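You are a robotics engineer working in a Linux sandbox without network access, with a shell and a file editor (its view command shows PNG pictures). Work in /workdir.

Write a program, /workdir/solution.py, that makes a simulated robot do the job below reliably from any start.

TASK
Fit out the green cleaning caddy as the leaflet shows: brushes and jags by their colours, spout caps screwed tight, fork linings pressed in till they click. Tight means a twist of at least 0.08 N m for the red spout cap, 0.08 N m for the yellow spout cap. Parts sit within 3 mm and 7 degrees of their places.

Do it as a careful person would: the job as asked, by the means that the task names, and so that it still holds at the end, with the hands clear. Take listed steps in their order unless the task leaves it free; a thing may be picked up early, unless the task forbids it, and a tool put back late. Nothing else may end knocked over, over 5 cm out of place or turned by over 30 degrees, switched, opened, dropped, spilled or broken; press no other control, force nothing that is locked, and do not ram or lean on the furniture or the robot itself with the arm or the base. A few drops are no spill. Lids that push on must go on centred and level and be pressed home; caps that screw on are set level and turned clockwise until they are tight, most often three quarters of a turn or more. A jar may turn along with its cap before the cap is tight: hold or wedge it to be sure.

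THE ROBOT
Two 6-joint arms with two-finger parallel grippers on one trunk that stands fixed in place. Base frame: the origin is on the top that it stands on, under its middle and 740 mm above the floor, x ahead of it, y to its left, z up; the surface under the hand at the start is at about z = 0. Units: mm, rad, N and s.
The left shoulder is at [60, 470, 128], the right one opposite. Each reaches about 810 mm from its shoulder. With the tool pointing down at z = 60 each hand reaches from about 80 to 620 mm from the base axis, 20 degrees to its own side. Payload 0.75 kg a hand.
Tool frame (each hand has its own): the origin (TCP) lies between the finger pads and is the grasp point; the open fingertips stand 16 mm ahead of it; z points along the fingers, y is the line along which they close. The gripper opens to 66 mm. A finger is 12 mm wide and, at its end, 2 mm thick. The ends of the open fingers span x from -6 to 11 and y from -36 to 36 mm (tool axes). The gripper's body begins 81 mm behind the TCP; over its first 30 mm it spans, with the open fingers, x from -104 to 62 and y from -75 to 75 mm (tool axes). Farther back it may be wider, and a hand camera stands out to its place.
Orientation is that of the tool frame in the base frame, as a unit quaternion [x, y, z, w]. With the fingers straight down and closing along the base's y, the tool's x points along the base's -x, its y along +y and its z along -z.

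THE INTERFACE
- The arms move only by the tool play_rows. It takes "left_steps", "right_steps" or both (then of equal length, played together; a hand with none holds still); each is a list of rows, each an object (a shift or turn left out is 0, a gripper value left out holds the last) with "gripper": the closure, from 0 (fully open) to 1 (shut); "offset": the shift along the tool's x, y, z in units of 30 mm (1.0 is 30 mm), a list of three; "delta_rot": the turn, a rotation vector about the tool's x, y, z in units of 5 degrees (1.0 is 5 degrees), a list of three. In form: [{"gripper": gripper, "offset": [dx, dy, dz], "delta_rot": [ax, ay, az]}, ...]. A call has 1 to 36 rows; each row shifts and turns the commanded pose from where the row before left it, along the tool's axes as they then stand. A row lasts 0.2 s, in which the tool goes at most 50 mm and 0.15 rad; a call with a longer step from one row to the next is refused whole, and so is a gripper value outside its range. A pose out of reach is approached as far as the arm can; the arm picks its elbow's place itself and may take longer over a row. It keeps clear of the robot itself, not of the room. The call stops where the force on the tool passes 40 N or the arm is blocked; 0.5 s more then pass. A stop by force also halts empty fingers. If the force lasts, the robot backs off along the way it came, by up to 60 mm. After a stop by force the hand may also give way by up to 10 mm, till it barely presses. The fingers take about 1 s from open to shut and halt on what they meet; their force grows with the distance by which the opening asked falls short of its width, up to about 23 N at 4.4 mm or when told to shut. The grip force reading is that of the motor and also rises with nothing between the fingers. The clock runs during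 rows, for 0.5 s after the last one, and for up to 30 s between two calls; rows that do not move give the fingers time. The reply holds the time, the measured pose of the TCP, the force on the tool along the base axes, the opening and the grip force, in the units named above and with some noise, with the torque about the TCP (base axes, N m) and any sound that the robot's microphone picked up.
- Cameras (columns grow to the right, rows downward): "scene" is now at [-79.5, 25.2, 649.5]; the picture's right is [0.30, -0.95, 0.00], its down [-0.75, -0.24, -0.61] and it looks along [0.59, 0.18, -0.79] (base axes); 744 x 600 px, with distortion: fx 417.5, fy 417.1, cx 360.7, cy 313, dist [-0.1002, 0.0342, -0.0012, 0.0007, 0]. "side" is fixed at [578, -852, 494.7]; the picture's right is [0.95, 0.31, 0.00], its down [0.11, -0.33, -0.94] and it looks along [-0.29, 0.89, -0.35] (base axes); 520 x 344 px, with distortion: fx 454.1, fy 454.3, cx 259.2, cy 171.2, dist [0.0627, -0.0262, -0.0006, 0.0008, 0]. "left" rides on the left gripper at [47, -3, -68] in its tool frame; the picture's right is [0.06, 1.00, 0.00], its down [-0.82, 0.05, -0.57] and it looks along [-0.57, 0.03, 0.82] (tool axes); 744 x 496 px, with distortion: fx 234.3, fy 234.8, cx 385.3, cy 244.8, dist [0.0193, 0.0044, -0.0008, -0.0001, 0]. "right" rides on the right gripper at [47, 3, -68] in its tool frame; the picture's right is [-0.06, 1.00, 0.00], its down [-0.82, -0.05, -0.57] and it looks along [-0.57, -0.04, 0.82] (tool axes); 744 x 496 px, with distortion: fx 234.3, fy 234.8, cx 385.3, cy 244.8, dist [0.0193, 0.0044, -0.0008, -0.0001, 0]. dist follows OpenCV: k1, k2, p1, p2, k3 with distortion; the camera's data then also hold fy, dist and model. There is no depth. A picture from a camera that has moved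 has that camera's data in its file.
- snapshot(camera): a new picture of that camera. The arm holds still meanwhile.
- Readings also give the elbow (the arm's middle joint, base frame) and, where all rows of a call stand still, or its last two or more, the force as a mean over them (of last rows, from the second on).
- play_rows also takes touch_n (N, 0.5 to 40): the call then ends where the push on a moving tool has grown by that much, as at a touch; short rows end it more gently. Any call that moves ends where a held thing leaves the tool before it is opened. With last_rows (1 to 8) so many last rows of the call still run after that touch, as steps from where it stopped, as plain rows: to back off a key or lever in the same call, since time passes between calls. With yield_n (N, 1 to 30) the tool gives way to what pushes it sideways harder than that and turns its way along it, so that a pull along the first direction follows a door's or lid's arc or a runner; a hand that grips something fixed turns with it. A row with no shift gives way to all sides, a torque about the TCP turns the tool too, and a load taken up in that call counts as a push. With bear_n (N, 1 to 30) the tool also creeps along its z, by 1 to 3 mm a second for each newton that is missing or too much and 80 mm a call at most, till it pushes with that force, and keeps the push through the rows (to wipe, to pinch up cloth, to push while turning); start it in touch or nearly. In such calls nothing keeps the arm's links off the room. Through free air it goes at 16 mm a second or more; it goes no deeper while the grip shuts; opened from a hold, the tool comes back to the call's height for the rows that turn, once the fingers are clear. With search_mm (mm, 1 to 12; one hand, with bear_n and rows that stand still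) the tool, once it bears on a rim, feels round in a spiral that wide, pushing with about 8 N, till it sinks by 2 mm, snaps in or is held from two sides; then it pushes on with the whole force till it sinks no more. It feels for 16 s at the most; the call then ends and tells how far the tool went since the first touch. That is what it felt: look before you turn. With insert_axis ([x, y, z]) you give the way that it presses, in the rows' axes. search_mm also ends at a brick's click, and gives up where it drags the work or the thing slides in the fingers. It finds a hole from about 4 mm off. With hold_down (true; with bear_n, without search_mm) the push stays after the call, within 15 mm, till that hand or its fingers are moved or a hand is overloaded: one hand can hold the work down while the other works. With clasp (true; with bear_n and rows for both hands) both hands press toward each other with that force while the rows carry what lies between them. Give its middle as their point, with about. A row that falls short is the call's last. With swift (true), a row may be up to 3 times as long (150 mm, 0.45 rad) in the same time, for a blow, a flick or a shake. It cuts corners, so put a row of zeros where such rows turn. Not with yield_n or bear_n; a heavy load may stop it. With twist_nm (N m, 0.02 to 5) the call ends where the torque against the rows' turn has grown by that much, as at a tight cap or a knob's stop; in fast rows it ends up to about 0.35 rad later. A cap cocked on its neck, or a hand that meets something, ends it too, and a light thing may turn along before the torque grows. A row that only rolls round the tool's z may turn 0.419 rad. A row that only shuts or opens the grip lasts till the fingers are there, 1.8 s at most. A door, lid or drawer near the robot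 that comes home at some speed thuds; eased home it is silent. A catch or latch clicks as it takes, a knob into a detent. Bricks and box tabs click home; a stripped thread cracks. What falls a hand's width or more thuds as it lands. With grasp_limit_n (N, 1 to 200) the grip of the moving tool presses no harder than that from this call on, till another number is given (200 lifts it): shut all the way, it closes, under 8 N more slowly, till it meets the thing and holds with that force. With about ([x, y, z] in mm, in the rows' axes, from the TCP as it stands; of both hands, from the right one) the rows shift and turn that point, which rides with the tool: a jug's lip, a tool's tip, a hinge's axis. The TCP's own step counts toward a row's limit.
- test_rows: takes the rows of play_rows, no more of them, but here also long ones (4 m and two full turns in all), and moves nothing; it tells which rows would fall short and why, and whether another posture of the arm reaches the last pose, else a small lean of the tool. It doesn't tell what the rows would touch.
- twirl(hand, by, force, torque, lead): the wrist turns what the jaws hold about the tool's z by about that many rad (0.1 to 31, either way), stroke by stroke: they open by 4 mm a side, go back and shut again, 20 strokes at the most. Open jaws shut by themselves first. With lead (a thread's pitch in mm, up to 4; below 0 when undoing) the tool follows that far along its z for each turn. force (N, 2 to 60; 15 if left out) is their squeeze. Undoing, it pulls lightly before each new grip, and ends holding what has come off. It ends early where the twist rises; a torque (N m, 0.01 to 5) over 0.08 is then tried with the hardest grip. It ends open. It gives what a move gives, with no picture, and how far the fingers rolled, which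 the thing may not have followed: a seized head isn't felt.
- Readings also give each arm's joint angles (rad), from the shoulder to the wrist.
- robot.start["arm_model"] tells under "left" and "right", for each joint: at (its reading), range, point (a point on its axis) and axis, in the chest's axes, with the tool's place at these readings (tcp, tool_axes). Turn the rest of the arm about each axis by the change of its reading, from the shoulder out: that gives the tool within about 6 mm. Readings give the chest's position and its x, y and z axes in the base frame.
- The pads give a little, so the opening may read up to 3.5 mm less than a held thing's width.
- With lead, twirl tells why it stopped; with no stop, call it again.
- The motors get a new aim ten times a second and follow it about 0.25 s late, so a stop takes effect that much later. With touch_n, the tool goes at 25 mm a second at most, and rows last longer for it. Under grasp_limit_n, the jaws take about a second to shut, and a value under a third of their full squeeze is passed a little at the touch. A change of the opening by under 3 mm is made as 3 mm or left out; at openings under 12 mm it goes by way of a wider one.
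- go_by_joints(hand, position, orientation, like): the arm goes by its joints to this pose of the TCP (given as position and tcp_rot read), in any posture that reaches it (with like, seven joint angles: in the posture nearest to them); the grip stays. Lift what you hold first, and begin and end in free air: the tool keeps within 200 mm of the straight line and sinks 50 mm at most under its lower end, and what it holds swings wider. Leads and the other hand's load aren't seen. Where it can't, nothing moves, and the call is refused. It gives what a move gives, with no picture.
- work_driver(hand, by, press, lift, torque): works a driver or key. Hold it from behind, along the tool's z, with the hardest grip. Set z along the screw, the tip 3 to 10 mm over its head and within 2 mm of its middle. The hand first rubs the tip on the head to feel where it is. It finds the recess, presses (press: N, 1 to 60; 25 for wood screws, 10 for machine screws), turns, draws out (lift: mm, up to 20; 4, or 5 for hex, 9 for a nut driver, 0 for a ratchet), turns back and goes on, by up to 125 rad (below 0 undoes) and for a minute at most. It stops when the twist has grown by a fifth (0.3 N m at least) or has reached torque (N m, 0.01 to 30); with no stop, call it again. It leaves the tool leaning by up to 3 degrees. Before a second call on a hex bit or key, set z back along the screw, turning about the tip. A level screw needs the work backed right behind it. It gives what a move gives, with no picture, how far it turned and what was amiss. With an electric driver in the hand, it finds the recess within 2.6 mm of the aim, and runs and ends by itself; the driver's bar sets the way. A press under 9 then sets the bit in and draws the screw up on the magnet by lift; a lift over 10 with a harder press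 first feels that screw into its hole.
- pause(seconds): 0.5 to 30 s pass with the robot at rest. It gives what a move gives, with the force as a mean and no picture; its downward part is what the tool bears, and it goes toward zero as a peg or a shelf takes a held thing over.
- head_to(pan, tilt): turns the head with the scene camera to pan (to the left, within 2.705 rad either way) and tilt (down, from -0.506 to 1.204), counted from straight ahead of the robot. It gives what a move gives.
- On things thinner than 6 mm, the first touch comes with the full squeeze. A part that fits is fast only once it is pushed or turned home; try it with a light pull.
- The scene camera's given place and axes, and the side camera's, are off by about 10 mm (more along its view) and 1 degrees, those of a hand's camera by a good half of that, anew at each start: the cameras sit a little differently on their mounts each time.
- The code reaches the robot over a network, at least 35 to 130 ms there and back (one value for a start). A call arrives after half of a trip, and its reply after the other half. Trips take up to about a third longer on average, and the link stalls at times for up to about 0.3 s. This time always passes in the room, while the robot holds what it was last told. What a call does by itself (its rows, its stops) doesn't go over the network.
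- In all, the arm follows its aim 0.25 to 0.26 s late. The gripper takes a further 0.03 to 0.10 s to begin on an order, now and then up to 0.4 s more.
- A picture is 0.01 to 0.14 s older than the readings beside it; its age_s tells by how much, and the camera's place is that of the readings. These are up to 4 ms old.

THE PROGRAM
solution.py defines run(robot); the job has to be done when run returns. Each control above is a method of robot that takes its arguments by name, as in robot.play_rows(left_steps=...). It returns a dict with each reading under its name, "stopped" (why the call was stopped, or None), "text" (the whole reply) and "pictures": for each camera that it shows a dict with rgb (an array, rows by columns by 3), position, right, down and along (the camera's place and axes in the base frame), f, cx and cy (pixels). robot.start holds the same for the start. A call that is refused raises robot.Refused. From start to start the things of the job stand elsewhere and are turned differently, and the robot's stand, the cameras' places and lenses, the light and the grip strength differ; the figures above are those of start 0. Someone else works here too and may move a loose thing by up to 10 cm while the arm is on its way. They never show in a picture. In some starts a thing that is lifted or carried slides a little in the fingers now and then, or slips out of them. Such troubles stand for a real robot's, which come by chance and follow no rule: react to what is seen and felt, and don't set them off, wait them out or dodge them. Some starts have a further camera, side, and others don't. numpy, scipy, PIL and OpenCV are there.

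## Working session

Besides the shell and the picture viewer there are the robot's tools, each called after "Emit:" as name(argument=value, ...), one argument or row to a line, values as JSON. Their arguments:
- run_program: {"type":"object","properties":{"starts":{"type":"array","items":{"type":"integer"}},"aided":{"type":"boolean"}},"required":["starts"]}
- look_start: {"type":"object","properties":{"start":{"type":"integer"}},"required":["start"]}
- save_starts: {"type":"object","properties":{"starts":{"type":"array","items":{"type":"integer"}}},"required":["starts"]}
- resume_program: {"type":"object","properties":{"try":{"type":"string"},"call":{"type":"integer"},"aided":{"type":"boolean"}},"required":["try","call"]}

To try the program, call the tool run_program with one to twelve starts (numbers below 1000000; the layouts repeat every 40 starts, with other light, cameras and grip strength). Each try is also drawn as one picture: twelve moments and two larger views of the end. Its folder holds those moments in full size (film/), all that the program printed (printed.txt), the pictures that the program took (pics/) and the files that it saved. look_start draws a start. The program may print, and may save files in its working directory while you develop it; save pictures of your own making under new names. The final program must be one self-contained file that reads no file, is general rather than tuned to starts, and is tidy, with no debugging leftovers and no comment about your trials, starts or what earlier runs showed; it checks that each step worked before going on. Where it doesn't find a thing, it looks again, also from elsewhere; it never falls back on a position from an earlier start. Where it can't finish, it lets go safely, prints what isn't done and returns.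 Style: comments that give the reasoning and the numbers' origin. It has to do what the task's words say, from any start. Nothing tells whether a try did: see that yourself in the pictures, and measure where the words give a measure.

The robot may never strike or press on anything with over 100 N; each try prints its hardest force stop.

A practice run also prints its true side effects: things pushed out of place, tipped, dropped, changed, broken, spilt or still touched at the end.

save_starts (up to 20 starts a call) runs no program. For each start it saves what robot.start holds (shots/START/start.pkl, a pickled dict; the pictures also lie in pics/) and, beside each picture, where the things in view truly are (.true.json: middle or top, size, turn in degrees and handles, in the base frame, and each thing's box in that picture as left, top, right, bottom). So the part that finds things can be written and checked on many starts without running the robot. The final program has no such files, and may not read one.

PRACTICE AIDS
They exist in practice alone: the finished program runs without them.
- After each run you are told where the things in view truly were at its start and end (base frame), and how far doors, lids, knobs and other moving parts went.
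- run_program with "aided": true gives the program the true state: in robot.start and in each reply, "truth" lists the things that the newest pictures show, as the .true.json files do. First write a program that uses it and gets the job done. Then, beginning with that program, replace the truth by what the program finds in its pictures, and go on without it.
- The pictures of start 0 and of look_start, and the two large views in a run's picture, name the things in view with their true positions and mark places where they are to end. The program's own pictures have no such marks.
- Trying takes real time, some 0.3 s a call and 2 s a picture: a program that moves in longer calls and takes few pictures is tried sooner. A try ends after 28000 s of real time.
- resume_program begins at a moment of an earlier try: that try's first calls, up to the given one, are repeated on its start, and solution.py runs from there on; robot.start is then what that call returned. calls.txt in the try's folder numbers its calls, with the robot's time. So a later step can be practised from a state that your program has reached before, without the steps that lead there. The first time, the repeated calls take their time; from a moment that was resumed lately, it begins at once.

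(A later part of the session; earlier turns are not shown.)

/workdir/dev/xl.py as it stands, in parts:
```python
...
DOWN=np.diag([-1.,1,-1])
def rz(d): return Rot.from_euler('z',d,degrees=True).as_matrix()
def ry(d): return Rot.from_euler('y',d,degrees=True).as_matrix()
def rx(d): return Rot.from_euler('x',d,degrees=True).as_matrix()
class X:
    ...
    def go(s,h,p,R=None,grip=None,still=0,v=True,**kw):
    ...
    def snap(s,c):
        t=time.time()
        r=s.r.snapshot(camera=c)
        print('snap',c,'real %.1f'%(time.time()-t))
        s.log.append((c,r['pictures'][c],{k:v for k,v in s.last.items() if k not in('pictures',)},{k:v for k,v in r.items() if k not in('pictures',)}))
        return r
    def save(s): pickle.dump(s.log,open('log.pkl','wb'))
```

Emit:
run_program(
  starts=[0],
  aided=true,
)

```text
start 0: the program ran to its end; ended at 23 s after 25 calls; force stops 0; side effects: none; picture: runs/004_start0/film.png
truly, at the start (base frame, mm): caddy fork middle [445.0, 425.0, 85.0], turned -90.0 degrees; caddy fork middle [445.0, 495.0, 85.0], turned -90.0 degrees; three colour tip block middle [227.0, 493.0, 32.0], turned -166.0 degrees; red bore brush middle [455.0, 162.0, 56.0], turned -90.0 degrees; yellow bore brush middle [455.0, 330.0, 56.0], turned -90.0 degrees; blue bore brush middle [455.0, 106.0, 56.0], turned -90.0 degrees; red patch jag middle [455.0, 50.0, 47.0], turned -90.0 degrees; yellow patch jag middle [455.0, 218.0, 47.0], turned -90.0 degrees; blue patch jag middle [455.0, 274.0, 47.0], turned -90.0 degrees; square solvent bottle middle [231.0, -71.0, 55.0], turned -107.0 degrees; square oil bottle middle [475.0, -184.0, 52.0], turned -140.0 degrees; patch tin middle [171.0, 110.0, 21.0], turned 17.0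 degrees; wooden rod handle middle [410.0, -205.0, 71.0], turned -90.0 degrees; brass rod guide middle [533.0, -136.0, 15.0], turned -124.0 degrees; orange fork lining middle [455.0, 580.0, 34.0], turned -90.0 degrees; orange fork lining middle [370.0, 580.0, 34.0], turned -90.0 degrees
truly, at the end (base frame, mm): caddy fork middle [445.0, 425.0, 85.0], turned -90.0 degrees; caddy fork middle [445.0, 495.0, 85.0], turned -90.0 degrees; three colour tip block middle [227.0, 493.0, 32.0], turned -166.0 degrees; red bore brush middle [455.0, 162.0, 56.0], turned -90.0 degrees; yellow bore brush middle [455.0, 330.0, 56.0], turned -90.0 degrees; blue bore brush middle [455.0, 106.0, 56.0], turned -90.0 degrees; red patch jag middle [455.0, 50.0, 47.0], turned -90.0 degrees; yellow patch jag middle [455.0, 218.0, 47.0], turned -90.0 degrees; blue patch jag middle [455.0, 274.0, 47.0], turned -90.0 degrees; square solvent bottle middle [231.0, -71.0, 55.0], turned -107.0 degrees; square oil bottle middle [475.0, -184.0, 52.0], turned -140.0 degrees; patch tin middle [171.0, 110.0, 21.0], turned 17.0 degrees; wooden rod handle middle [410.0, -205.0, 71.0], turned -90.0 degrees; brass rod guide middle [533.0, -136.0, 15.0], turned -124.0 degrees; orange fork lining middle [455.0, 580.0, 34.0], turned -90.0 degrees; orange fork lining middle [370.0, 580.0, 34.0], turned -90.0 degrees

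left_contact_force: [-2.9, 2.6, -1.8]
left_ft_torque: [0.07, 0.09, -0.05]
left_grip_width: 66.0
left_grasp_force: 0.1
left_joint angles: [0.686, -0.033, 0.0, 1.51, -0.003, 1.679, 0.684]
left_elbow: [97.8, 439.1, 430.0]
right_position: [397.0, -469.3, 285.7]
right_tcp_rot: [0.0, 1.0, -0.002, -0.007]
right_contact_force: [1.2, 0.8, 1.6]
right_ft_torque: [0.05, 0.04, -0.01]
right_grip_width: 66.0
right_grasp_force: 0.1
right_joint angles: [0.003, -0.049, 0.0, 1.436, -0.003, 1.768, 0.003]
right_elbow: [105.1, -470.1, 431.0]
left joints allow a turn about the tool's z of: [3.665, -2.269]
chest position: [0.1, 0.2, 128.1]
chest axes: [[1.0, 0.0, 0.0], [0.0, 1.0, 0.0], [0.0, 0.0, 1.0]]
head pan, tilt: [0.304, 0.909]
snap left real 1.4
dict_keys(['stopped', 'text', 'taken', 'truth', 'pictures']) taken
left go [330. 250. 260.] err [-2.   1.7 -1.3] [ 0.69  0.46 -0.11] F [-1.8, 2.0, -1.1] w 66.0 None t 2.7 real 0.6 []
left go [330. 250. 260.] err [-1.9  1.5 -1.2] [ 0.57  0.46 -0.11] F [-2.4, 1.7, -0.5] w 66.0 None t 3.5 real 0.7 []
left go [400. 280. 200.] err [0.8 1.7 4.4] [-0.42 -0.    0.95] F [0.1, -0.4, 1.6] w 66.0 None t 6.1 real 2.1 []
snap left real 1.7
left go [400. 140. 200.] err [-0.7  2.7 -1.2] [ 0.57 -0.41 -0.07] F [-1.6, 2.8, -0.4] w 66.0 None t 7.7 real 1.1 []
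snap left real 1.2
left go [420. 280. 150.] err [ 1.7 -0.5 -0.9] [ 0.38 -0.1   0.48] F [2.8, -2.9, -0.2] w 66.0 None t 9.3 real 1.3 []
snap left real 1.3
left go [420. 140. 150.] err [-1.1  3.2 -1.4] [ 0.57 -0.26 -0.07] F [-1.3, 3.9, -0.1] w 66.0 None t 10.9 real 1.2 []
snap left real 1.2
left go [330. 250. 220.] err [ 1.  -0.5 -7.1] [1.15 0.11 0.  ] F [-1.2, 0.1, -1.5] w 66.0 None t 13.5 real 1.8 []
left go [330. 300. 140.] err [ 2.  -1.3 -1.5] [ 0.69  0.34 -0.11] F [3.2, -1.8, 0.5] w 66.0 None t 14.7 real 1.7 []
snap left real 1.2
left go [330. 200. 140.] err [-0.9  2.9 -0.9] [ 0.34 -0.11 -0.11] F [-2.2, 2.3, -1.0] w 66.0 None t 16.3 real 1.0 []
snap left real 1.3
left go [330. 100. 140.] err [-0.8  2.  -1.4] [ 0.46  0.   -0.23] F [-2.4, 3.7, -1.3] w 66.0 None t 17.7 real 0.9 []
snap left real 1.3
left go [380. 300. 130.] err [ 1.7 -0.4 -4.3] [0.69 0.57 0.  ] F [3.3, -1.6, 0.8] w 66.0 None t 19.7 real 1.3 []
snap left real 1.8
left go [380. 200. 130.] err [-1.6  2.  -0.1] [ 0.34  0.   -0.23] F [-3.4, 2.7, -0.4] w 66.0 None t 21.2 real 1.2 []
snap left real 1.3
left go [380. 100. 130.] err [-0.9  2.  -1.4] [ 0.46  0.11 -0.23] F [-3.1, 3.4, -0.7] w 66.0 None t 22.6 real 1.1 []
snap left real 1.3
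```

```bash
cd /workdir; ls runs/004_start0 runs/004_start0/pics runs/004_start0/film; head -c 2500 runs/004_start0/printed.txt; cat runs/004_start0/calls.txt | head
```

```text
runs/004_start0:
calls.txt
film
film.png
log.pkl
pics
printed.txt
solution.py

runs/004_start0/film:
00_0s.png
01_0s.png
02_6s.png
03_6s.png
04_6s.png
05_13s.png
06_13s.png
07_20s.png
08_20s.png
09_20s.png
10_23s.png
11_23s.png

runs/004_start0/pics:
000_left.json
000_left.png
000_right.json
000_right.png
000_scene.json
000_scene.png
000_side.json
000_side.png
002_left.json
002_left.png
007_left.json
007_left.png
009_left.json
009_left.png
011_left.json
011_left.png
013_left.json
013_left.png
017_left.json
017_left.png
019_left.json
019_left.png
021_left.json
021_left.png
024_left.json
024_left.png
026_left.json
026_left.png
028_left.json
028_left.png
/workdir/runs/004_start0 ['.link', 'solution.py', 'printed.txt', 'pics'] 2
['Refused', 'start']
[{'name': 'caddy fork', 'centre': [445.0, 425.0, 85.0], 'size': [16.0, 84.0, 140.0], 'yaw': -90.0, 'tilt': 0, 'foot_top_z': [15.0, 155.0]}, {'name': 'caddy fork', 'centre': [445.0, 495.0, 85.0], 'size': [16.0, 84.0, 140.0], 'yaw': -90.0, 'tilt': 0, 'foot_top_z': [15.0, 155.0]}, {'name': 'three colour tip block', 'centre': [227.0, 493.0, 32.0], 'size': [105.0, 56.0, 40.0], 'yaw': -166.0, 'tilt': 0, 'foot_top_z': [12.0, 52.0]}, {'name': 'red bore brush', 'centre': [455.0, 162.0, 56.0], 'size': [10.0, 10.0, 75.0], 'yaw': -90.0, 'tilt': 0, 'foot_top_z': [18.0, 93.0]}, {'name': 'yellow bore brush', 'centre': [455.0, 330.0, 56.0], 'size': [10.0, 10.0, 75.0], 'yaw': -90.0, 'tilt': 0, 'foot_top_z': [18.0, 93.0]}, {'name': 'blue bore brush', 'centre': [455.0, 106.0, 56.0], 'size': [10.0, 10.0, 75.0], 'yaw': -90.0, 'tilt': 0, 'foot_top_z': [18.0, 93.0]}, {'name':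 'red patch jag', 'centre': [455.0, 50.0, 47.0], 'size': [10.0, 10.0, 57.0], 'yaw': -90.0, 'tilt': 0, 'foot_top_z': [18.0, 75.0]}, {'name': 'yellow patch jag', 'centre': [455.0, 218.0, 47.0], 'size': [10.0, 10.0, 57.0], 'yaw': -90.0, 'tilt': 0, 'foot_top_z': [18.0, 75.0]}, {'name': 'blue patch jag', 'centre': [455.0, 274.0, 47.0], 'size': [10.0, 10.0, 57.0], 'yaw': -90.0, 'tilt': 0, 'foot_top_z': [18.0, 75.0]}, {'name': 'square solvent bottle', 'centre': [231.0, -71.0, 55.0], 'size': [44.0, 44.0, 86.0], 'yaw': -107.0, 'tilt': 0, 'foot_top_z': [12.0, 98.0]}, {'name': 'square oil bottle', 'centre': [475.0, -184.0, 52.0], 'size': [34.0, 34.0, 80.0], 'yaw': -140.0, 'tilt': 0, 'foot_top_z': [12.0, 92.0]}, {'name': 'patch tin', 'centre': [171.0, 110.0, 21.0], 'size': [50.0, 50.0, 30.0], 'yaw': 17.0, 'tilt': 16, 'foot_top_z': [-2.0, 44.0]}, {'name': 'wooden rod handle', 'centre': [410.0, -205.0, 71.0], 'size': [24.0, 24.0, 110.0], 'yaw': -90.0, 'tilt': 0, 'foot_top_z': [16.0, 126.0]}, {'name': 'brass rod guide', 'centre': [533.0, -136.0, 15.0], 'size': [20.0, 20.0, 30.0], 'yaw': -124.0, 'tilt': 0, 'foot_top_z': [0.0, 30.0]}, {'name': 'orange fork lining', 'centre': [455.0, 580.0, 34.0], 'size': [25.0, 50.0, 43.0], 'yaw': -90.0, 'tilt': 0, 'foot_top_z': [12.0, 55.0]}, {'name': 'orange fork lining', 'centre': [370.0, 580.0, 34.0], 'size': [25.0, 50.0, 43.0], 'yaw': -90.0, 'tilt': 0, 'foot_top_z': [12.0, 55.0]}]
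left go [330. 250. 260.] err [-2.4  1.7 -1.5] [ 0.69  0.46 -0.11] F [-2.9, 2.6, -1.8] w 66.0 None t 1.6 real 1.6 1 1.6 s play_rows
2 1.8 s snapshot
3 2.7 s play_rows
4 3.5 s play_rows
5 6.1 s play_rows
6 6.2 s snapshot
7 7.7 s play_rows
8 7.8 s snapshot
9 9.3 s play_rows
10 9.4 s snapshot
```

View /workdir/runs/004_start0/film.png

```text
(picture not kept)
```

```bash
cd /workdir; python3 - <<'E'
import cv2,numpy as np
d='runs/004_start0/pics/'
def L(n): return cv2.rotate(cv2.imread(d+f'{n:03d}_left.png'),cv2.ROTATE_180)
cv2.imwrite('pics/a.png',np.vstack([np.hstack([L(7),L(9)]),np.hstack([L(11),L(13)])]))
cv2.imwrite('pics/b.png',np.vstack([np.hstack([L(17),L(19)]),np.hstack([L(21),L(26)])]))
E
```

```text
(no output)
```

View /workdir/pics/a.png

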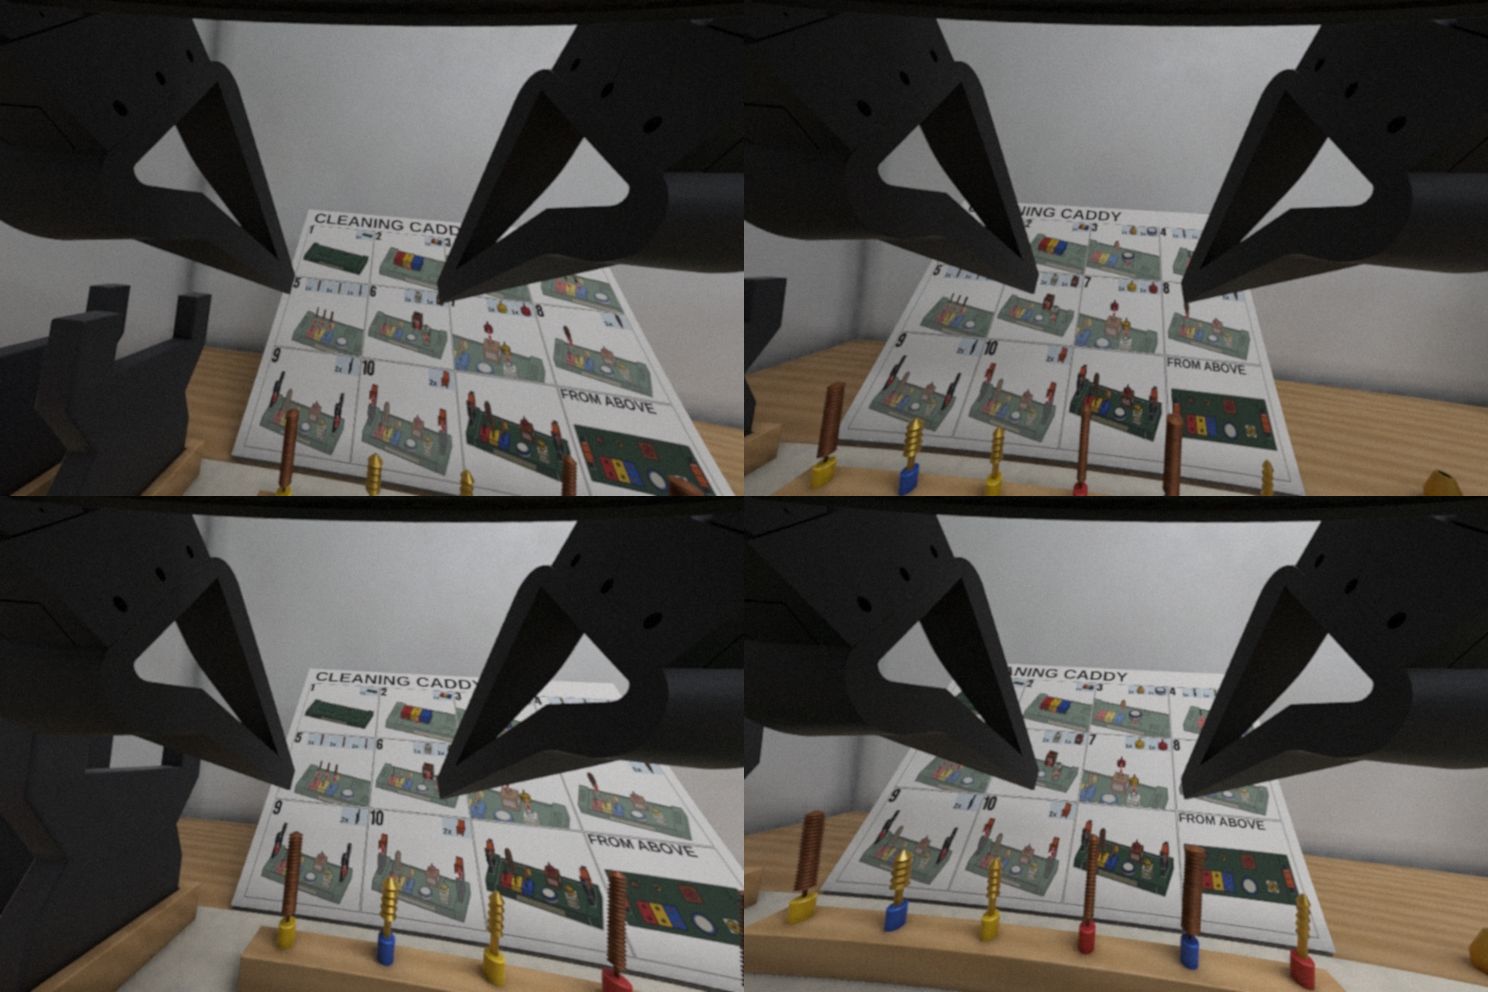

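View /workdir/pics/b.png

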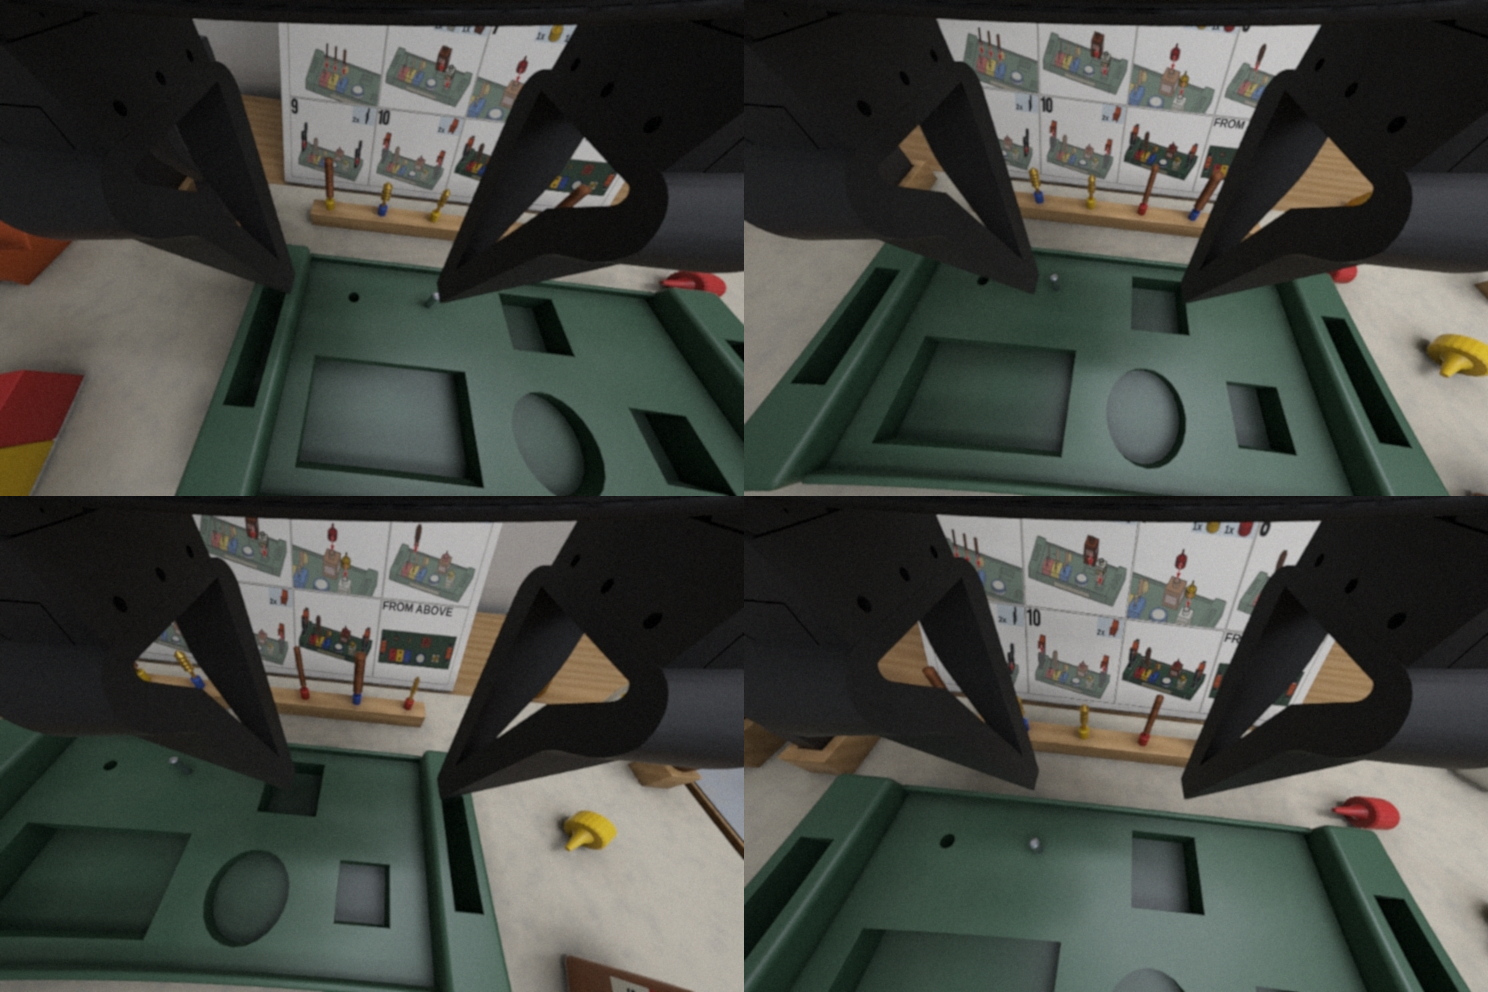

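```bash
cd /workdir; python3 - <<'E'
import cv2,numpy as np
d='runs/004_start0/pics/'
def L(n): return cv2.rotate(cv2.imread(d+f'{n:03d}_left.png'),cv2.ROTATE_180)
cv2.imwrite('pics/a.png',cv2.resize(L(7)[200:496,230:744],None,fx=3,fy=3,interpolation=cv2.INTER_CUBIC))
ims=[cv2.resize(cv2.imread(f'shots/{s}/pics/000_{c}.png'),None,fx=.5,fy=.5,interpolation=cv2.INTER_AREA) for s in range(8) for c in('left','right')]
cv2.imwrite('pics/b.png',np.vstack([np.hstack(ims[i:i+4]) for i in range(0,16,4)]))
import pickle
for s in range(12):
    d=pickle.load(open(f'shots/{s}/start.pkl','rb'))
    print(s,[(c,p['f'],p['cx'],p['cy'],p['rgb'].shape[:2]) for c,p in d['pictures'].items()],d['left_position'],d['right_position'],d['chest position'],d['arm_model']['left']['point'][1])
E
```

```text
0 [('scene', 417.5, 360.7, 313.0, (600, 744)), ('right', 234.3, 385.3, 244.8, (496, 744)), ('left', 234.3, 385.3, 244.8, (496, 744)), ('side', 454.1, 259.2, 171.2, (344, 520))] [367.0, 403.1, 290.6] [396.8, -469.3, 285.8] [0.1, 0.2, 128.1] [60.0, 470.0, 0.0]
1 [('scene', 328.7, 360.7, 313.0, (600, 744)), ('right', 234.3, 385.3, 244.8, (496, 744)), ('left', 234.3, 385.3, 244.8, (496, 744)), ('side', 454.1, 259.2, 171.2, (344, 520))] [281.3, 309.9, 323.2] [289.0, -0.4, 227.4] [0.0, 0.0, 127.9] [60.0, 470.0, 0.0]
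2 [('scene', 418.1, 360.7, 313.0, (600, 744)), ('right', 234.3, 385.3, 244.8, (496, 744)), ('left', 234.3, 385.3, 244.8, (496, 744)), ('side', 395.0, 259.2, 171.2, (344, 520))] [319.6, 312.9, 259.0] [350.2, -45.3, 232.7] [0.1, -0.1, 128.2] [60.0, 470.0, 0.0]
3 [('scene', 349.4, 360.7, 313.0, (600, 744)), ('right', 234.3, 385.3, 244.8, (496, 744)), ('left', 234.3, 385.3, 244.8, (496, 744)), ('side', 437.3, 259.2, 171.2, (344, 520))] [293.3, 298.6, 290.6] [395.3, -469.9, 203.2] [0.2, 0.0, 128.1] [60.0, 470.0, 0.0]
4 [('scene', 405.9, 360.7, 313.0, (600, 744)), ('right', 234.3, 385.3, 244.8, (496, 744)), ('left', 234.3, 385.3, 244.8, (496, 744)), ('side', 446.1, 259.2, 171.2, (344, 520))] [308.3, 320.4, 317.9] [395.2, -470.5, 203.2] [-0.0, 0.1, 127.9] [60.0, 470.0, 0.0]
5 [('scene', 406.7, 360.7, 313.0, (600, 744)), ('right', 234.3, 385.3, 244.8, (496, 744)), ('left', 234.3, 385.3, 244.8, (496, 744)), ('side', 454.1, 259.2, 171.2, (344, 520))] [389.5, 427.7, 283.6] [288.6, -22.7, 233.1] [0.1, -0.2, 128.0] [60.0, 470.0, 0.0]
6 [('scene', 393.5, 360.7, 313.0, (600, 744)), ('right', 234.3, 385.3, 244.8, (496, 744)), ('left', 234.3, 385.3, 244.8, (496, 744)), ('side', 454.1, 259.2, 171.2, (344, 520))] [355.7, 299.5, 281.5] [288.2, -22.1, 232.5] [-0.1, -0.0, 128.2] [60.0, 470.0, 0.0]
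7 [('scene', 415.0, 360.7, 313.0, (600, 744)), ('right', 234.3, 385.3, 244.8, (496, 744)), ('left', 234.3, 385.3, 244.8, (496, 744)), ('side', 454.1, 259.2, 171.2, (344, 520))] [412.1, 440.0, 278.8] [349.8, -47.2, 232.8] [-0.1, 0.1, 128.0] [60.0, 470.0, 0.0]
8 [('scene', 365.8, 360.7, 313.0, (600, 744)), ('right', 234.3, 385.3, 244.8, (496, 744)), ('left', 234.3, 385.3, 244.8, (496, 744)), ('side', 454.1, 259.2, 171.2, (344, 520))] [282.8, 309.3, 329.0] [395.5, -469.0, 203.6] [0.2, 0.1, 128.2] [60.0, 470.0, 0.0]
9 [('scene', 373.7, 360.7, 313.0, (600, 744)), ('right', 234.3, 385.3, 244.8, (496, 744)), ('left', 234.3, 385.3, 244.8, (496, 744)), ('side', 454.1, 259.2, 171.2, (344, 520))] [325.2, 262.2, 275.3] [349.8, -47.2, 232.4] [-0.0, 0.1, 127.9] [60.0, 470.0, 0.0]
10 [('scene', 341.0, 360.7, 313.0, (600, 744)), ('right', 234.3, 385.3, 244.8, (496, 744)), ('left', 234.3, 385.3, 244.8, (496, 744)), ('side', 444.2, 259.2, 171.2, (344, 520))] [341.3, 296.0, 289.1] [288.7, -11.2, 232.8] [-0.2, -0.0, 128.0] [60.0, 470.0, 0.0]
11 [('scene', 322.5, 360.7, 313.0, (600, 744)), ('right', 234.3, 385.3, 244.8, (496, 744)), ('left', 234.3, 385.3, 244.8, (496, 744)), ('side', 454.1, 259.2, 171.2, (344, 520))] [307.5, 330.8, 300.8] [350.1, -44.6, 232.5] [-0.1, 0.2, 128.0] [60.0, 470.0, 0.0]
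```

View /workdir/pics/a.png

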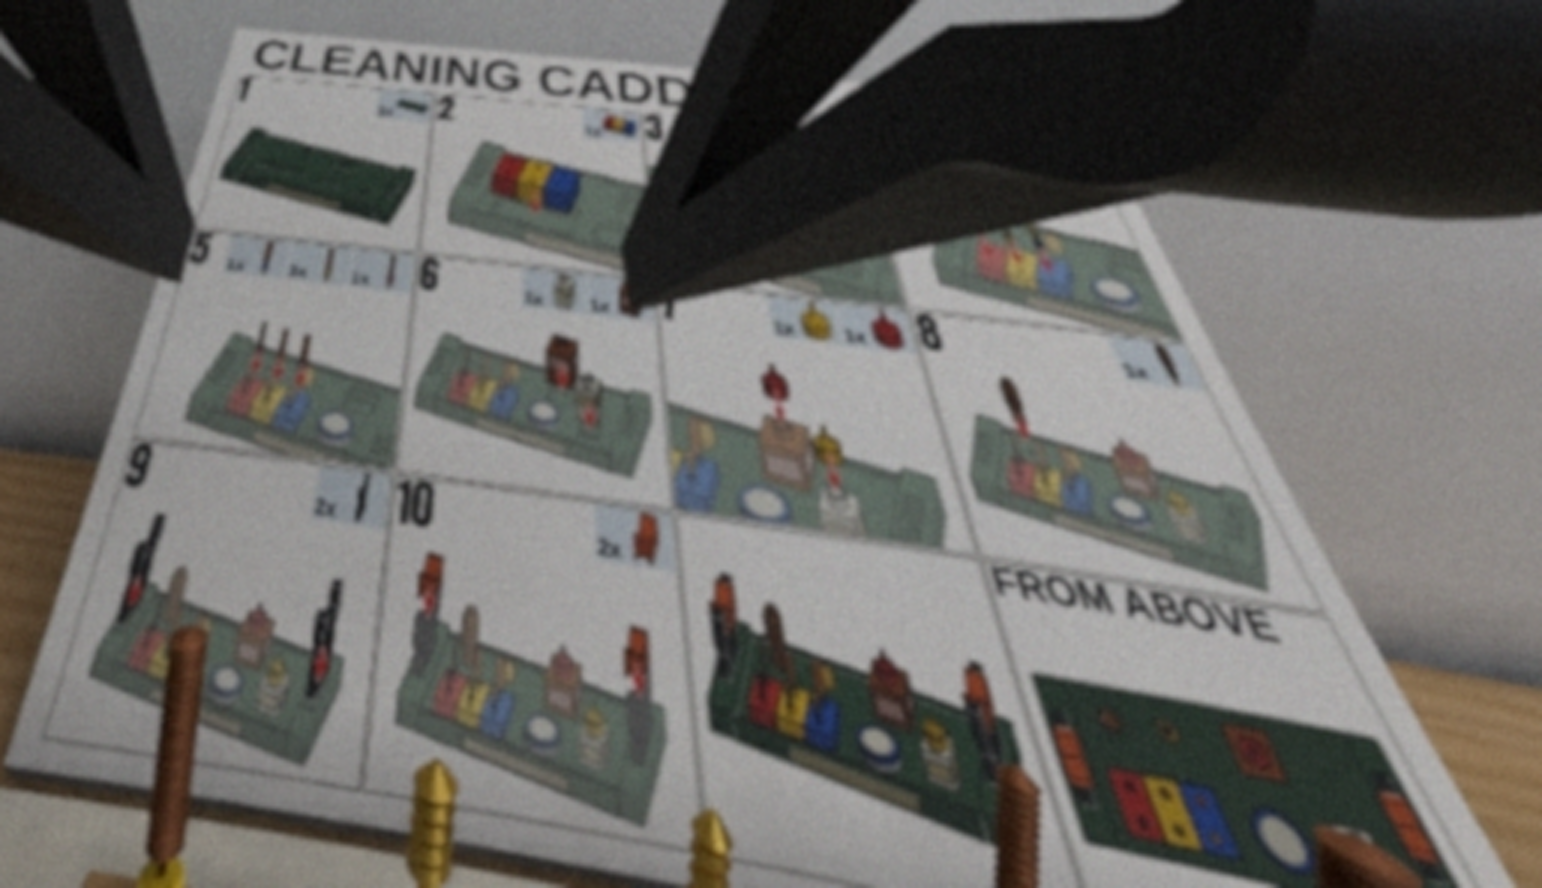

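View /workdir/pics/b.png

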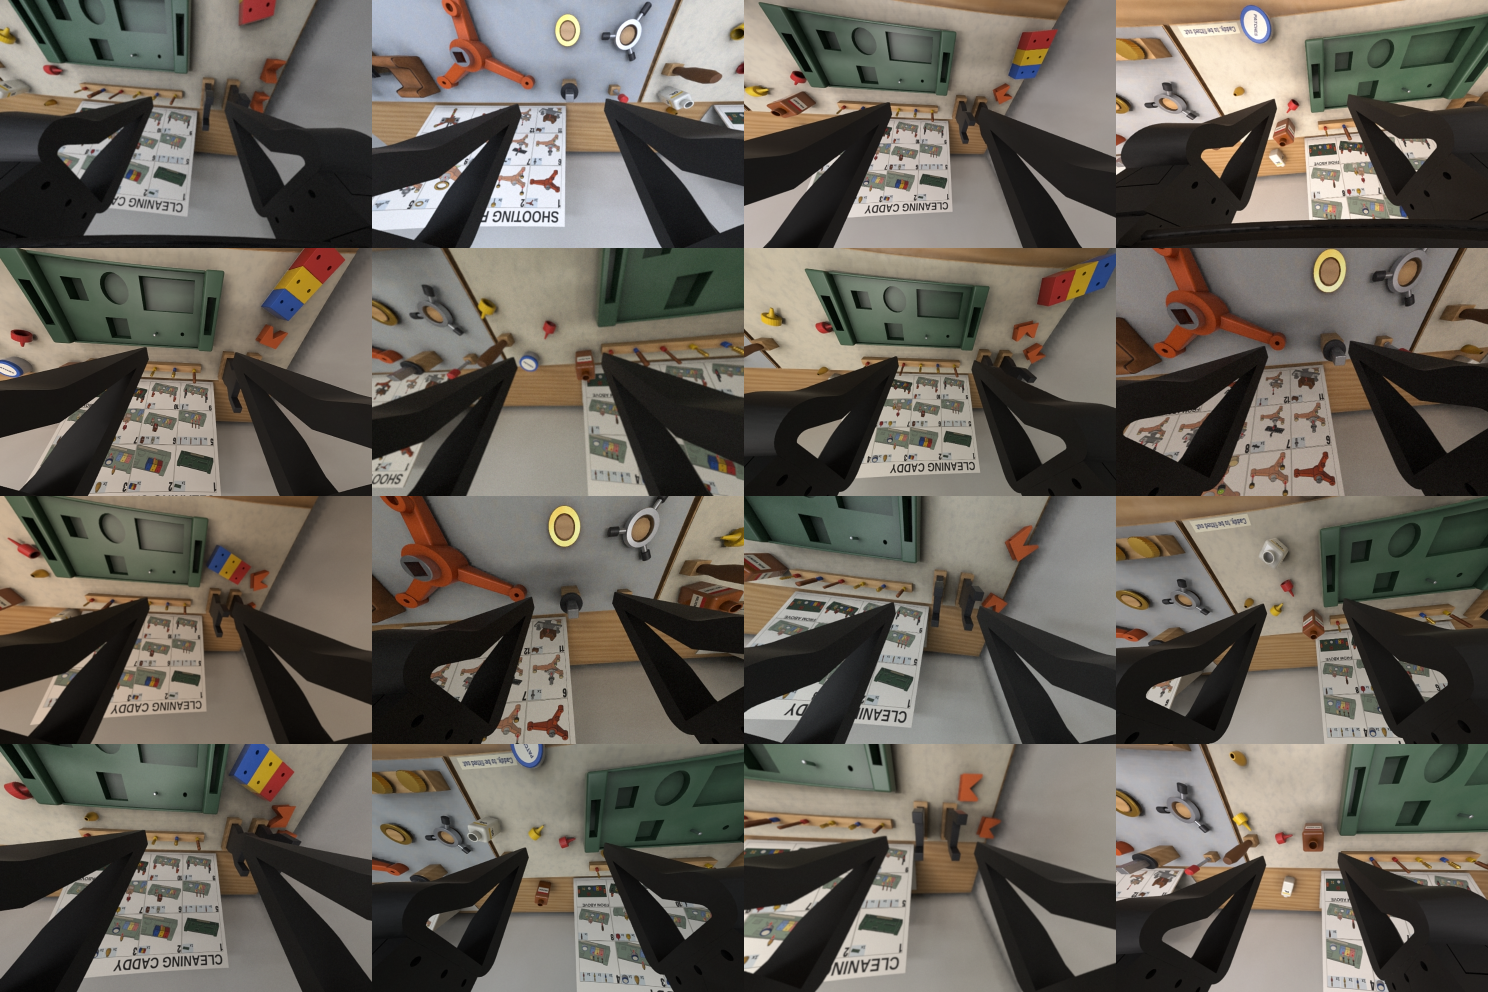

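```bash
cd /workdir; cat > /tmp/k.py <<'E'
import pickle,numpy as np
from scipy.spatial.transform import Rotation as Rot
np.set_printoptions(precision=3, suppress=True, linewidth=160)
def fk(m,q):
    T=np.eye(4)
    for a,p,dq in zip(m['axis'],m['point'],np.array(q)-m['at']):
        a=np.array(a);p=np.array(p)
        if not a.any(): continue
        R=Rot.from_rotvec(a/np.linalg.norm(a)*dq).as_matrix()
        S=np.eye(4);S[:3,:3]=R;S[:3,3]=p-R@p
        T=T@S
    E=np.eye(4);E[:3,:3]=np.array(m['tool_axes']).T;E[:3,3]=m['tcp']
    return T@E
for s in (0,1,2,5):
  d=pickle.load(open(f'shots/{s}/start.pkl','rb'))
  for h in('left','right'):
    m=d['arm_model'][h]
    T=fk(m,np.zeros(7)); print(s,h,T[:3].ravel())
    P=np.array(m['point']); print('   ',np.linalg.norm(P[3]-P[1]),np.linalg.norm(P[5]-P[3]),np.linalg.norm(m['tcp']-P[5]))
d=pickle.load(open(f'shots/0/start.pkl','rb'))
L=pickle.load(open('runs/004_start0/log.pkl','rb'))
for c,p,last,r in L:
    T=fk(d['arm_model']['left'],last['left_joint angles'])
    R=Rot.from_quat(last['left_tcp_rot']).as_matrix()
    C=np.array([p['right'],p['down'],p['along']]).T
    print(T[:3,3]+[0,0,128]-last['left_position'],np.degrees(Rot.from_matrix(T[:3,:3]@R.T).as_rotvec()),R.T@(p['position']-last['left_position']),(R.T@C).T.ravel(),p['position'],p['age_s'])
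print(last.keys())
E
python3 /tmp/k.py
```

```text
0 left [  1.      0.001  -0.001 119.472  -0.001   1.      0.    469.965   0.001  -0.      1.    799.915]
    305.9298122118863 300.1024325126339 199.72075505565263
0 right [   1.      -0.001   -0.001  119.608    0.001    1.      -0.    -470.045    0.001    0.       1.     799.793]
    305.8983654745478 300.03014848511475 199.72315839681687
1 left [  1.      0.001  -0.001 119.583  -0.001   1.     -0.    470.036   0.001   0.      1.    799.82 ]
    305.90152010083244 300.05536155849643 199.7098645535568
1 right [   1.      -0.001   -0.001  119.414    0.001    1.       0.    -470.041    0.001   -0.       1.     799.807]
    305.868942522774 300.02314910686476 199.75953043597193
2 left [  1.      0.001  -0.001 119.357  -0.001   1.     -0.    469.94    0.001   0.      1.    799.805]
    305.8864495200793 299.95923056308834 199.81814231946007
2 right [   1.      -0.001   -0.001  119.323    0.001    1.       0.    -470.032    0.001   -0.       1.     799.844]
    305.87628217957666 300.0004999995833 199.8253487423455
5 left [  1.      0.001  -0.001 119.651  -0.001   1.     -0.    470.015   0.001   0.      1.    799.769]
    305.91013386287153 300.00483329439874 199.71567289524376
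5 right [   1.      -0.001   -0.001  119.476    0.001    1.       0.    -469.974    0.001   -0.       1.     799.793]
    305.8699233334327 300.0415137943415 199.72526129661213
[ 0.15  -0.076 -0.217] [-0.03   0.021  0.062] [ 47.04   -3.572 -68.273] [ 0.062  0.998  0.    -0.816  0.051 -0.575 -0.574  0.036  0.818] [281.1 247.4 327.1] 0.026
[ 0.056 -0.494 -0.191] [-0.05   0.042 -0.135] [ 47.074  -3.381 -68.279] [ 0.056  0.998  0.001 -0.815  0.047 -0.577 -0.576  0.031  0.817] [318.2 276.9 197.8] 0.043
[ 0.243 -0.041  0.207] [0.026 0.016 0.069] [ 46.806  -4.367 -67.944] [ 0.061  0.998 -0.004 -0.817  0.048 -0.575 -0.574  0.038  0.818] [317.1 138.5 191.6] 0.025
[ 0.275 -0.04   0.733] [-0.035 -0.075  0.053] [ 47.313  -3.341 -68.689] [ 0.057  0.998  0.001 -0.817  0.047 -0.575 -0.574  0.032  0.818] [338.6 275.5 142.3] 0.021
[-0.063 -0.09  -0.137] [ 0.061 -0.052 -0.044] [ 46.57   -4.362 -68.287] [ 0.062  0.998 -0.001 -0.816  0.05  -0.576 -0.574  0.036  0.818] [336.5 139.  142. ] 0.04
[-0.246  0.177 -0.021] [-0.073  0.059  0.071] [ 47.402  -3.575 -68.164] [ 0.06   0.998  0.001 -0.817  0.05  -0.574 -0.573  0.034  0.819] [285.  294.4 206.9] 0.026
[0.008 0.165 0.31 ] [0.032 0.048 0.082] [ 46.655  -3.782 -68.617] [ 0.063  0.998 -0.001 -0.817  0.051 -0.574 -0.573  0.037  0.819] [282.3 198.8 207.6] 0.032
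[-0.13  -0.194  0.061] [0.099 0.005 0.055] [ 46.681  -4.536 -68.838] [ 0.062  0.998 -0.    -0.816  0.051 -0.576 -0.575  0.036  0.818] [282.5  97.1 207.4] 0.038
[ 0.123 -0.17  -0.051] [-0.029  0.027 -0.047] [ 47.186  -3.477 -68.378] [ 0.061  0.998  0.001 -0.817  0.051 -0.574 -0.573  0.034  0.819] [335.2 295.3 194.5] 0.042
[-0.108  0.124  0.116] [0.07  0.007 0.086] [ 46.783  -4.175 -68.726] [ 0.063  0.998 -0.001 -0.817  0.051 -0.575 -0.574  0.036  0.818] [331.6 197.6 198.6] 0.025
[-0.487 -0.357  0.099] [-0.024 -0.016  0.023] [ 46.921  -3.937 -68.739] [ 0.062  0.998  0.    -0.816  0.051 -0.576 -0.575  0.036  0.817] [332.3  97.7 197.4] 0.021
dict_keys(['stopped', 'text', 't', 'left_position', 'left_tcp_rot', 'left_contact_force', 'left_ft_torque', 'left_grip_width', 'left_grasp_force', 'left_joint angles', 'left_elbow', 'right_position', 'right_tcp_rot', 'right_contact_force', 'right_ft_torque', 'right_grip_width', 'right_grasp_force', 'right_joint angles', 'right_elbow', "left joints allow a turn about the tool's z of", 'chest position', 'chest axes', 'head pan, tilt', 'truth'])
```

```bash
cd /workdir; cat >> dev/xl.py <<'E'

LIM=np.array([[-3.054,3.054],[-1.815,1.221],[0.035,3.106],[-3.054,3.054],[-1.832,2.199],[-3.054,3.054]])
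SH={'left':np.array([60,470,128.]),'right':np.array([60,-470,128.])}
def Rz(a): c,s=np.cos(a),np.sin(a); return np.array([[c,-s,0],[s,c,0],[0,0,1.]])
def Ry(a): c,s=np.cos(a),np.sin(a); return np.array([[c,0,s],[0,1.,0],[-s,0,c]])
def qstd(h,q):
    q=np.array(q,float)[[0,1,3,4,5,6]]
    if h=='left': q[[0,3,5]]*=-1
    return q
def fk(h,q):
    R=Rz(q[0])@Ry(q[1]); p=SH[h]+R@[59.55,0,300]
    R=R@Ry(q[2]); p=p+R@[0,0,300.]
    R=R@Rz(q[3])@Ry(q[4])@Rz(q[5])
    return p+R@[0,0,199.8],R
def ik(h,p,R):
    w=p-R[:,2]*199.8-SH[h]
    q1=np.arctan2(w[1],w[0]); r=np.hypot(w[0],w[1]); d=np.hypot(r,w[2]); L1=np.hypot(59.55,300); o=np.arctan2(59.55,300)
    c=(d*d-L1*L1-9e4)/(2*L1*300)
    if abs(c)>1: return None
    e=np.arccos(c); q2=np.arctan2(r,w[2])-np.arctan2(300*np.sin(e),L1+300*c)-o; q3=e+o
    M=(Rz(q1)@Ry(q2+q3)).T@R
    q=np.array([q1,q2,q3,np.arctan2(M[1,2],M[0,2]),np.arccos(M[2,2]),np.arctan2(M[2,1],-M[2,0])])
    return q if np.all(q>LIM[:,0]+.05) and np.all(q<LIM[:,1]-.05) and e>0.25 else None
E
cat > solution.py <<'E'
import sys,os
sys.path.insert(0,'/workdir/dev')
from xl import *
def run(robot):
    x=X(robot); T={}
    for t in robot.start['truth']: T.setdefault(t['name'],[]).append(np.array(t['centre']))
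    sh=T['red bore brush'][0][1]-162
    print('shift',sh)
    t0=time.time()
    def view(h,p,R,up=230,**k):
        p=np.array(p,float)
        if ik(h,p,R) is None: print('skip',p); return
        x.go(h,p,R,still=2,**k); x.snap(h)
    def around(h,c,z,yaws,d):
        x.go(h,list(x.cmd[h][0][:2])+[215],v=False)
        x.go(h,[c[0],c[1],215],DOWN,v=False)
        for y in yaws:
            view(h,np.r_[c[:2],z]-rz(y)@[d,0,0],rz(y)@DOWN)
        x.go(h,list(x.cmd[h][0][:2])+[215],DOWN,v=False)
    x.go('right',[300,-400,250],DOWN)
    x.go('left',[330,250+sh,240],DOWN)
    for g in (0,.25,.5,.75,1.,0):
        x.last=robot.play_rows(left_steps=[dict(gripper=g)]+[{}]*6,right_steps=[dict(gripper=g)]+[{}]*6)
        print(g,x.last['left_grip_width'],x.last['right_grip_width'],x.last['left_grasp_force'])
        x.snap('left'); x.snap('right')
    if sh==0:
        for xx,y,z,pit in [(520,290,175,-25),(520,200,175,-25),(520,110,175,-25),(495,290,135,-25),(495,200,135,-25),(495,110,135,-25)]:
            view('left',[xx,y+sh,z],ry(pit)@DOWN)
    x.go('left',[330,250+sh,200],DOWN)
    for p,yaw,pit,rol in [((330,300,110),0,0,0),((330,200,110),0,0,0),((330,100,110),0,0,0),((330,100,90),-60,0,0),((330,180,90),-90,0,0),((330,260,90),-120,0,0),((290,260,90),60,0,0),((290,160,90),90,0,0),((290,160,90),0,-30,0),((290,260,90),0,0,25),((330,260,170),0,20,0),((330,160,170),-30,0,-25),((410,300,125),0,0,0),((410,190,125),0,0,0),((410,80,125),0,0,0)]:
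        view('left',np.array(p)+[0,sh,0],rz(yaw)@ry(pit)@rx(rol)@DOWN)
    around('left',T['three colour tip block'][0],95,(0,70),30)
    for c in T['orange fork lining']:
        if c[0]<400: around('left',c,85,(0,70),30)
    around('left',T['caddy fork'][0]+[0,35,0],190,(0,70,-70),40)
    x.go('left',[300,450,250],DOWN)
    for n,z in(('square solvent bottle',135),('square oil bottle',135),('patch tin',110),('brass rod guide',110),('wooden rod handle',160)):
        c=T[n][0]
        if c[0]<500: around('right',c,z,(20,80),40)
    around('right',np.array([330,-80+sh,0]),135,(0,45,90),0)
    print('real',time.time()-t0,time.time())
    x.save()
E
```

```text
(no output)
```

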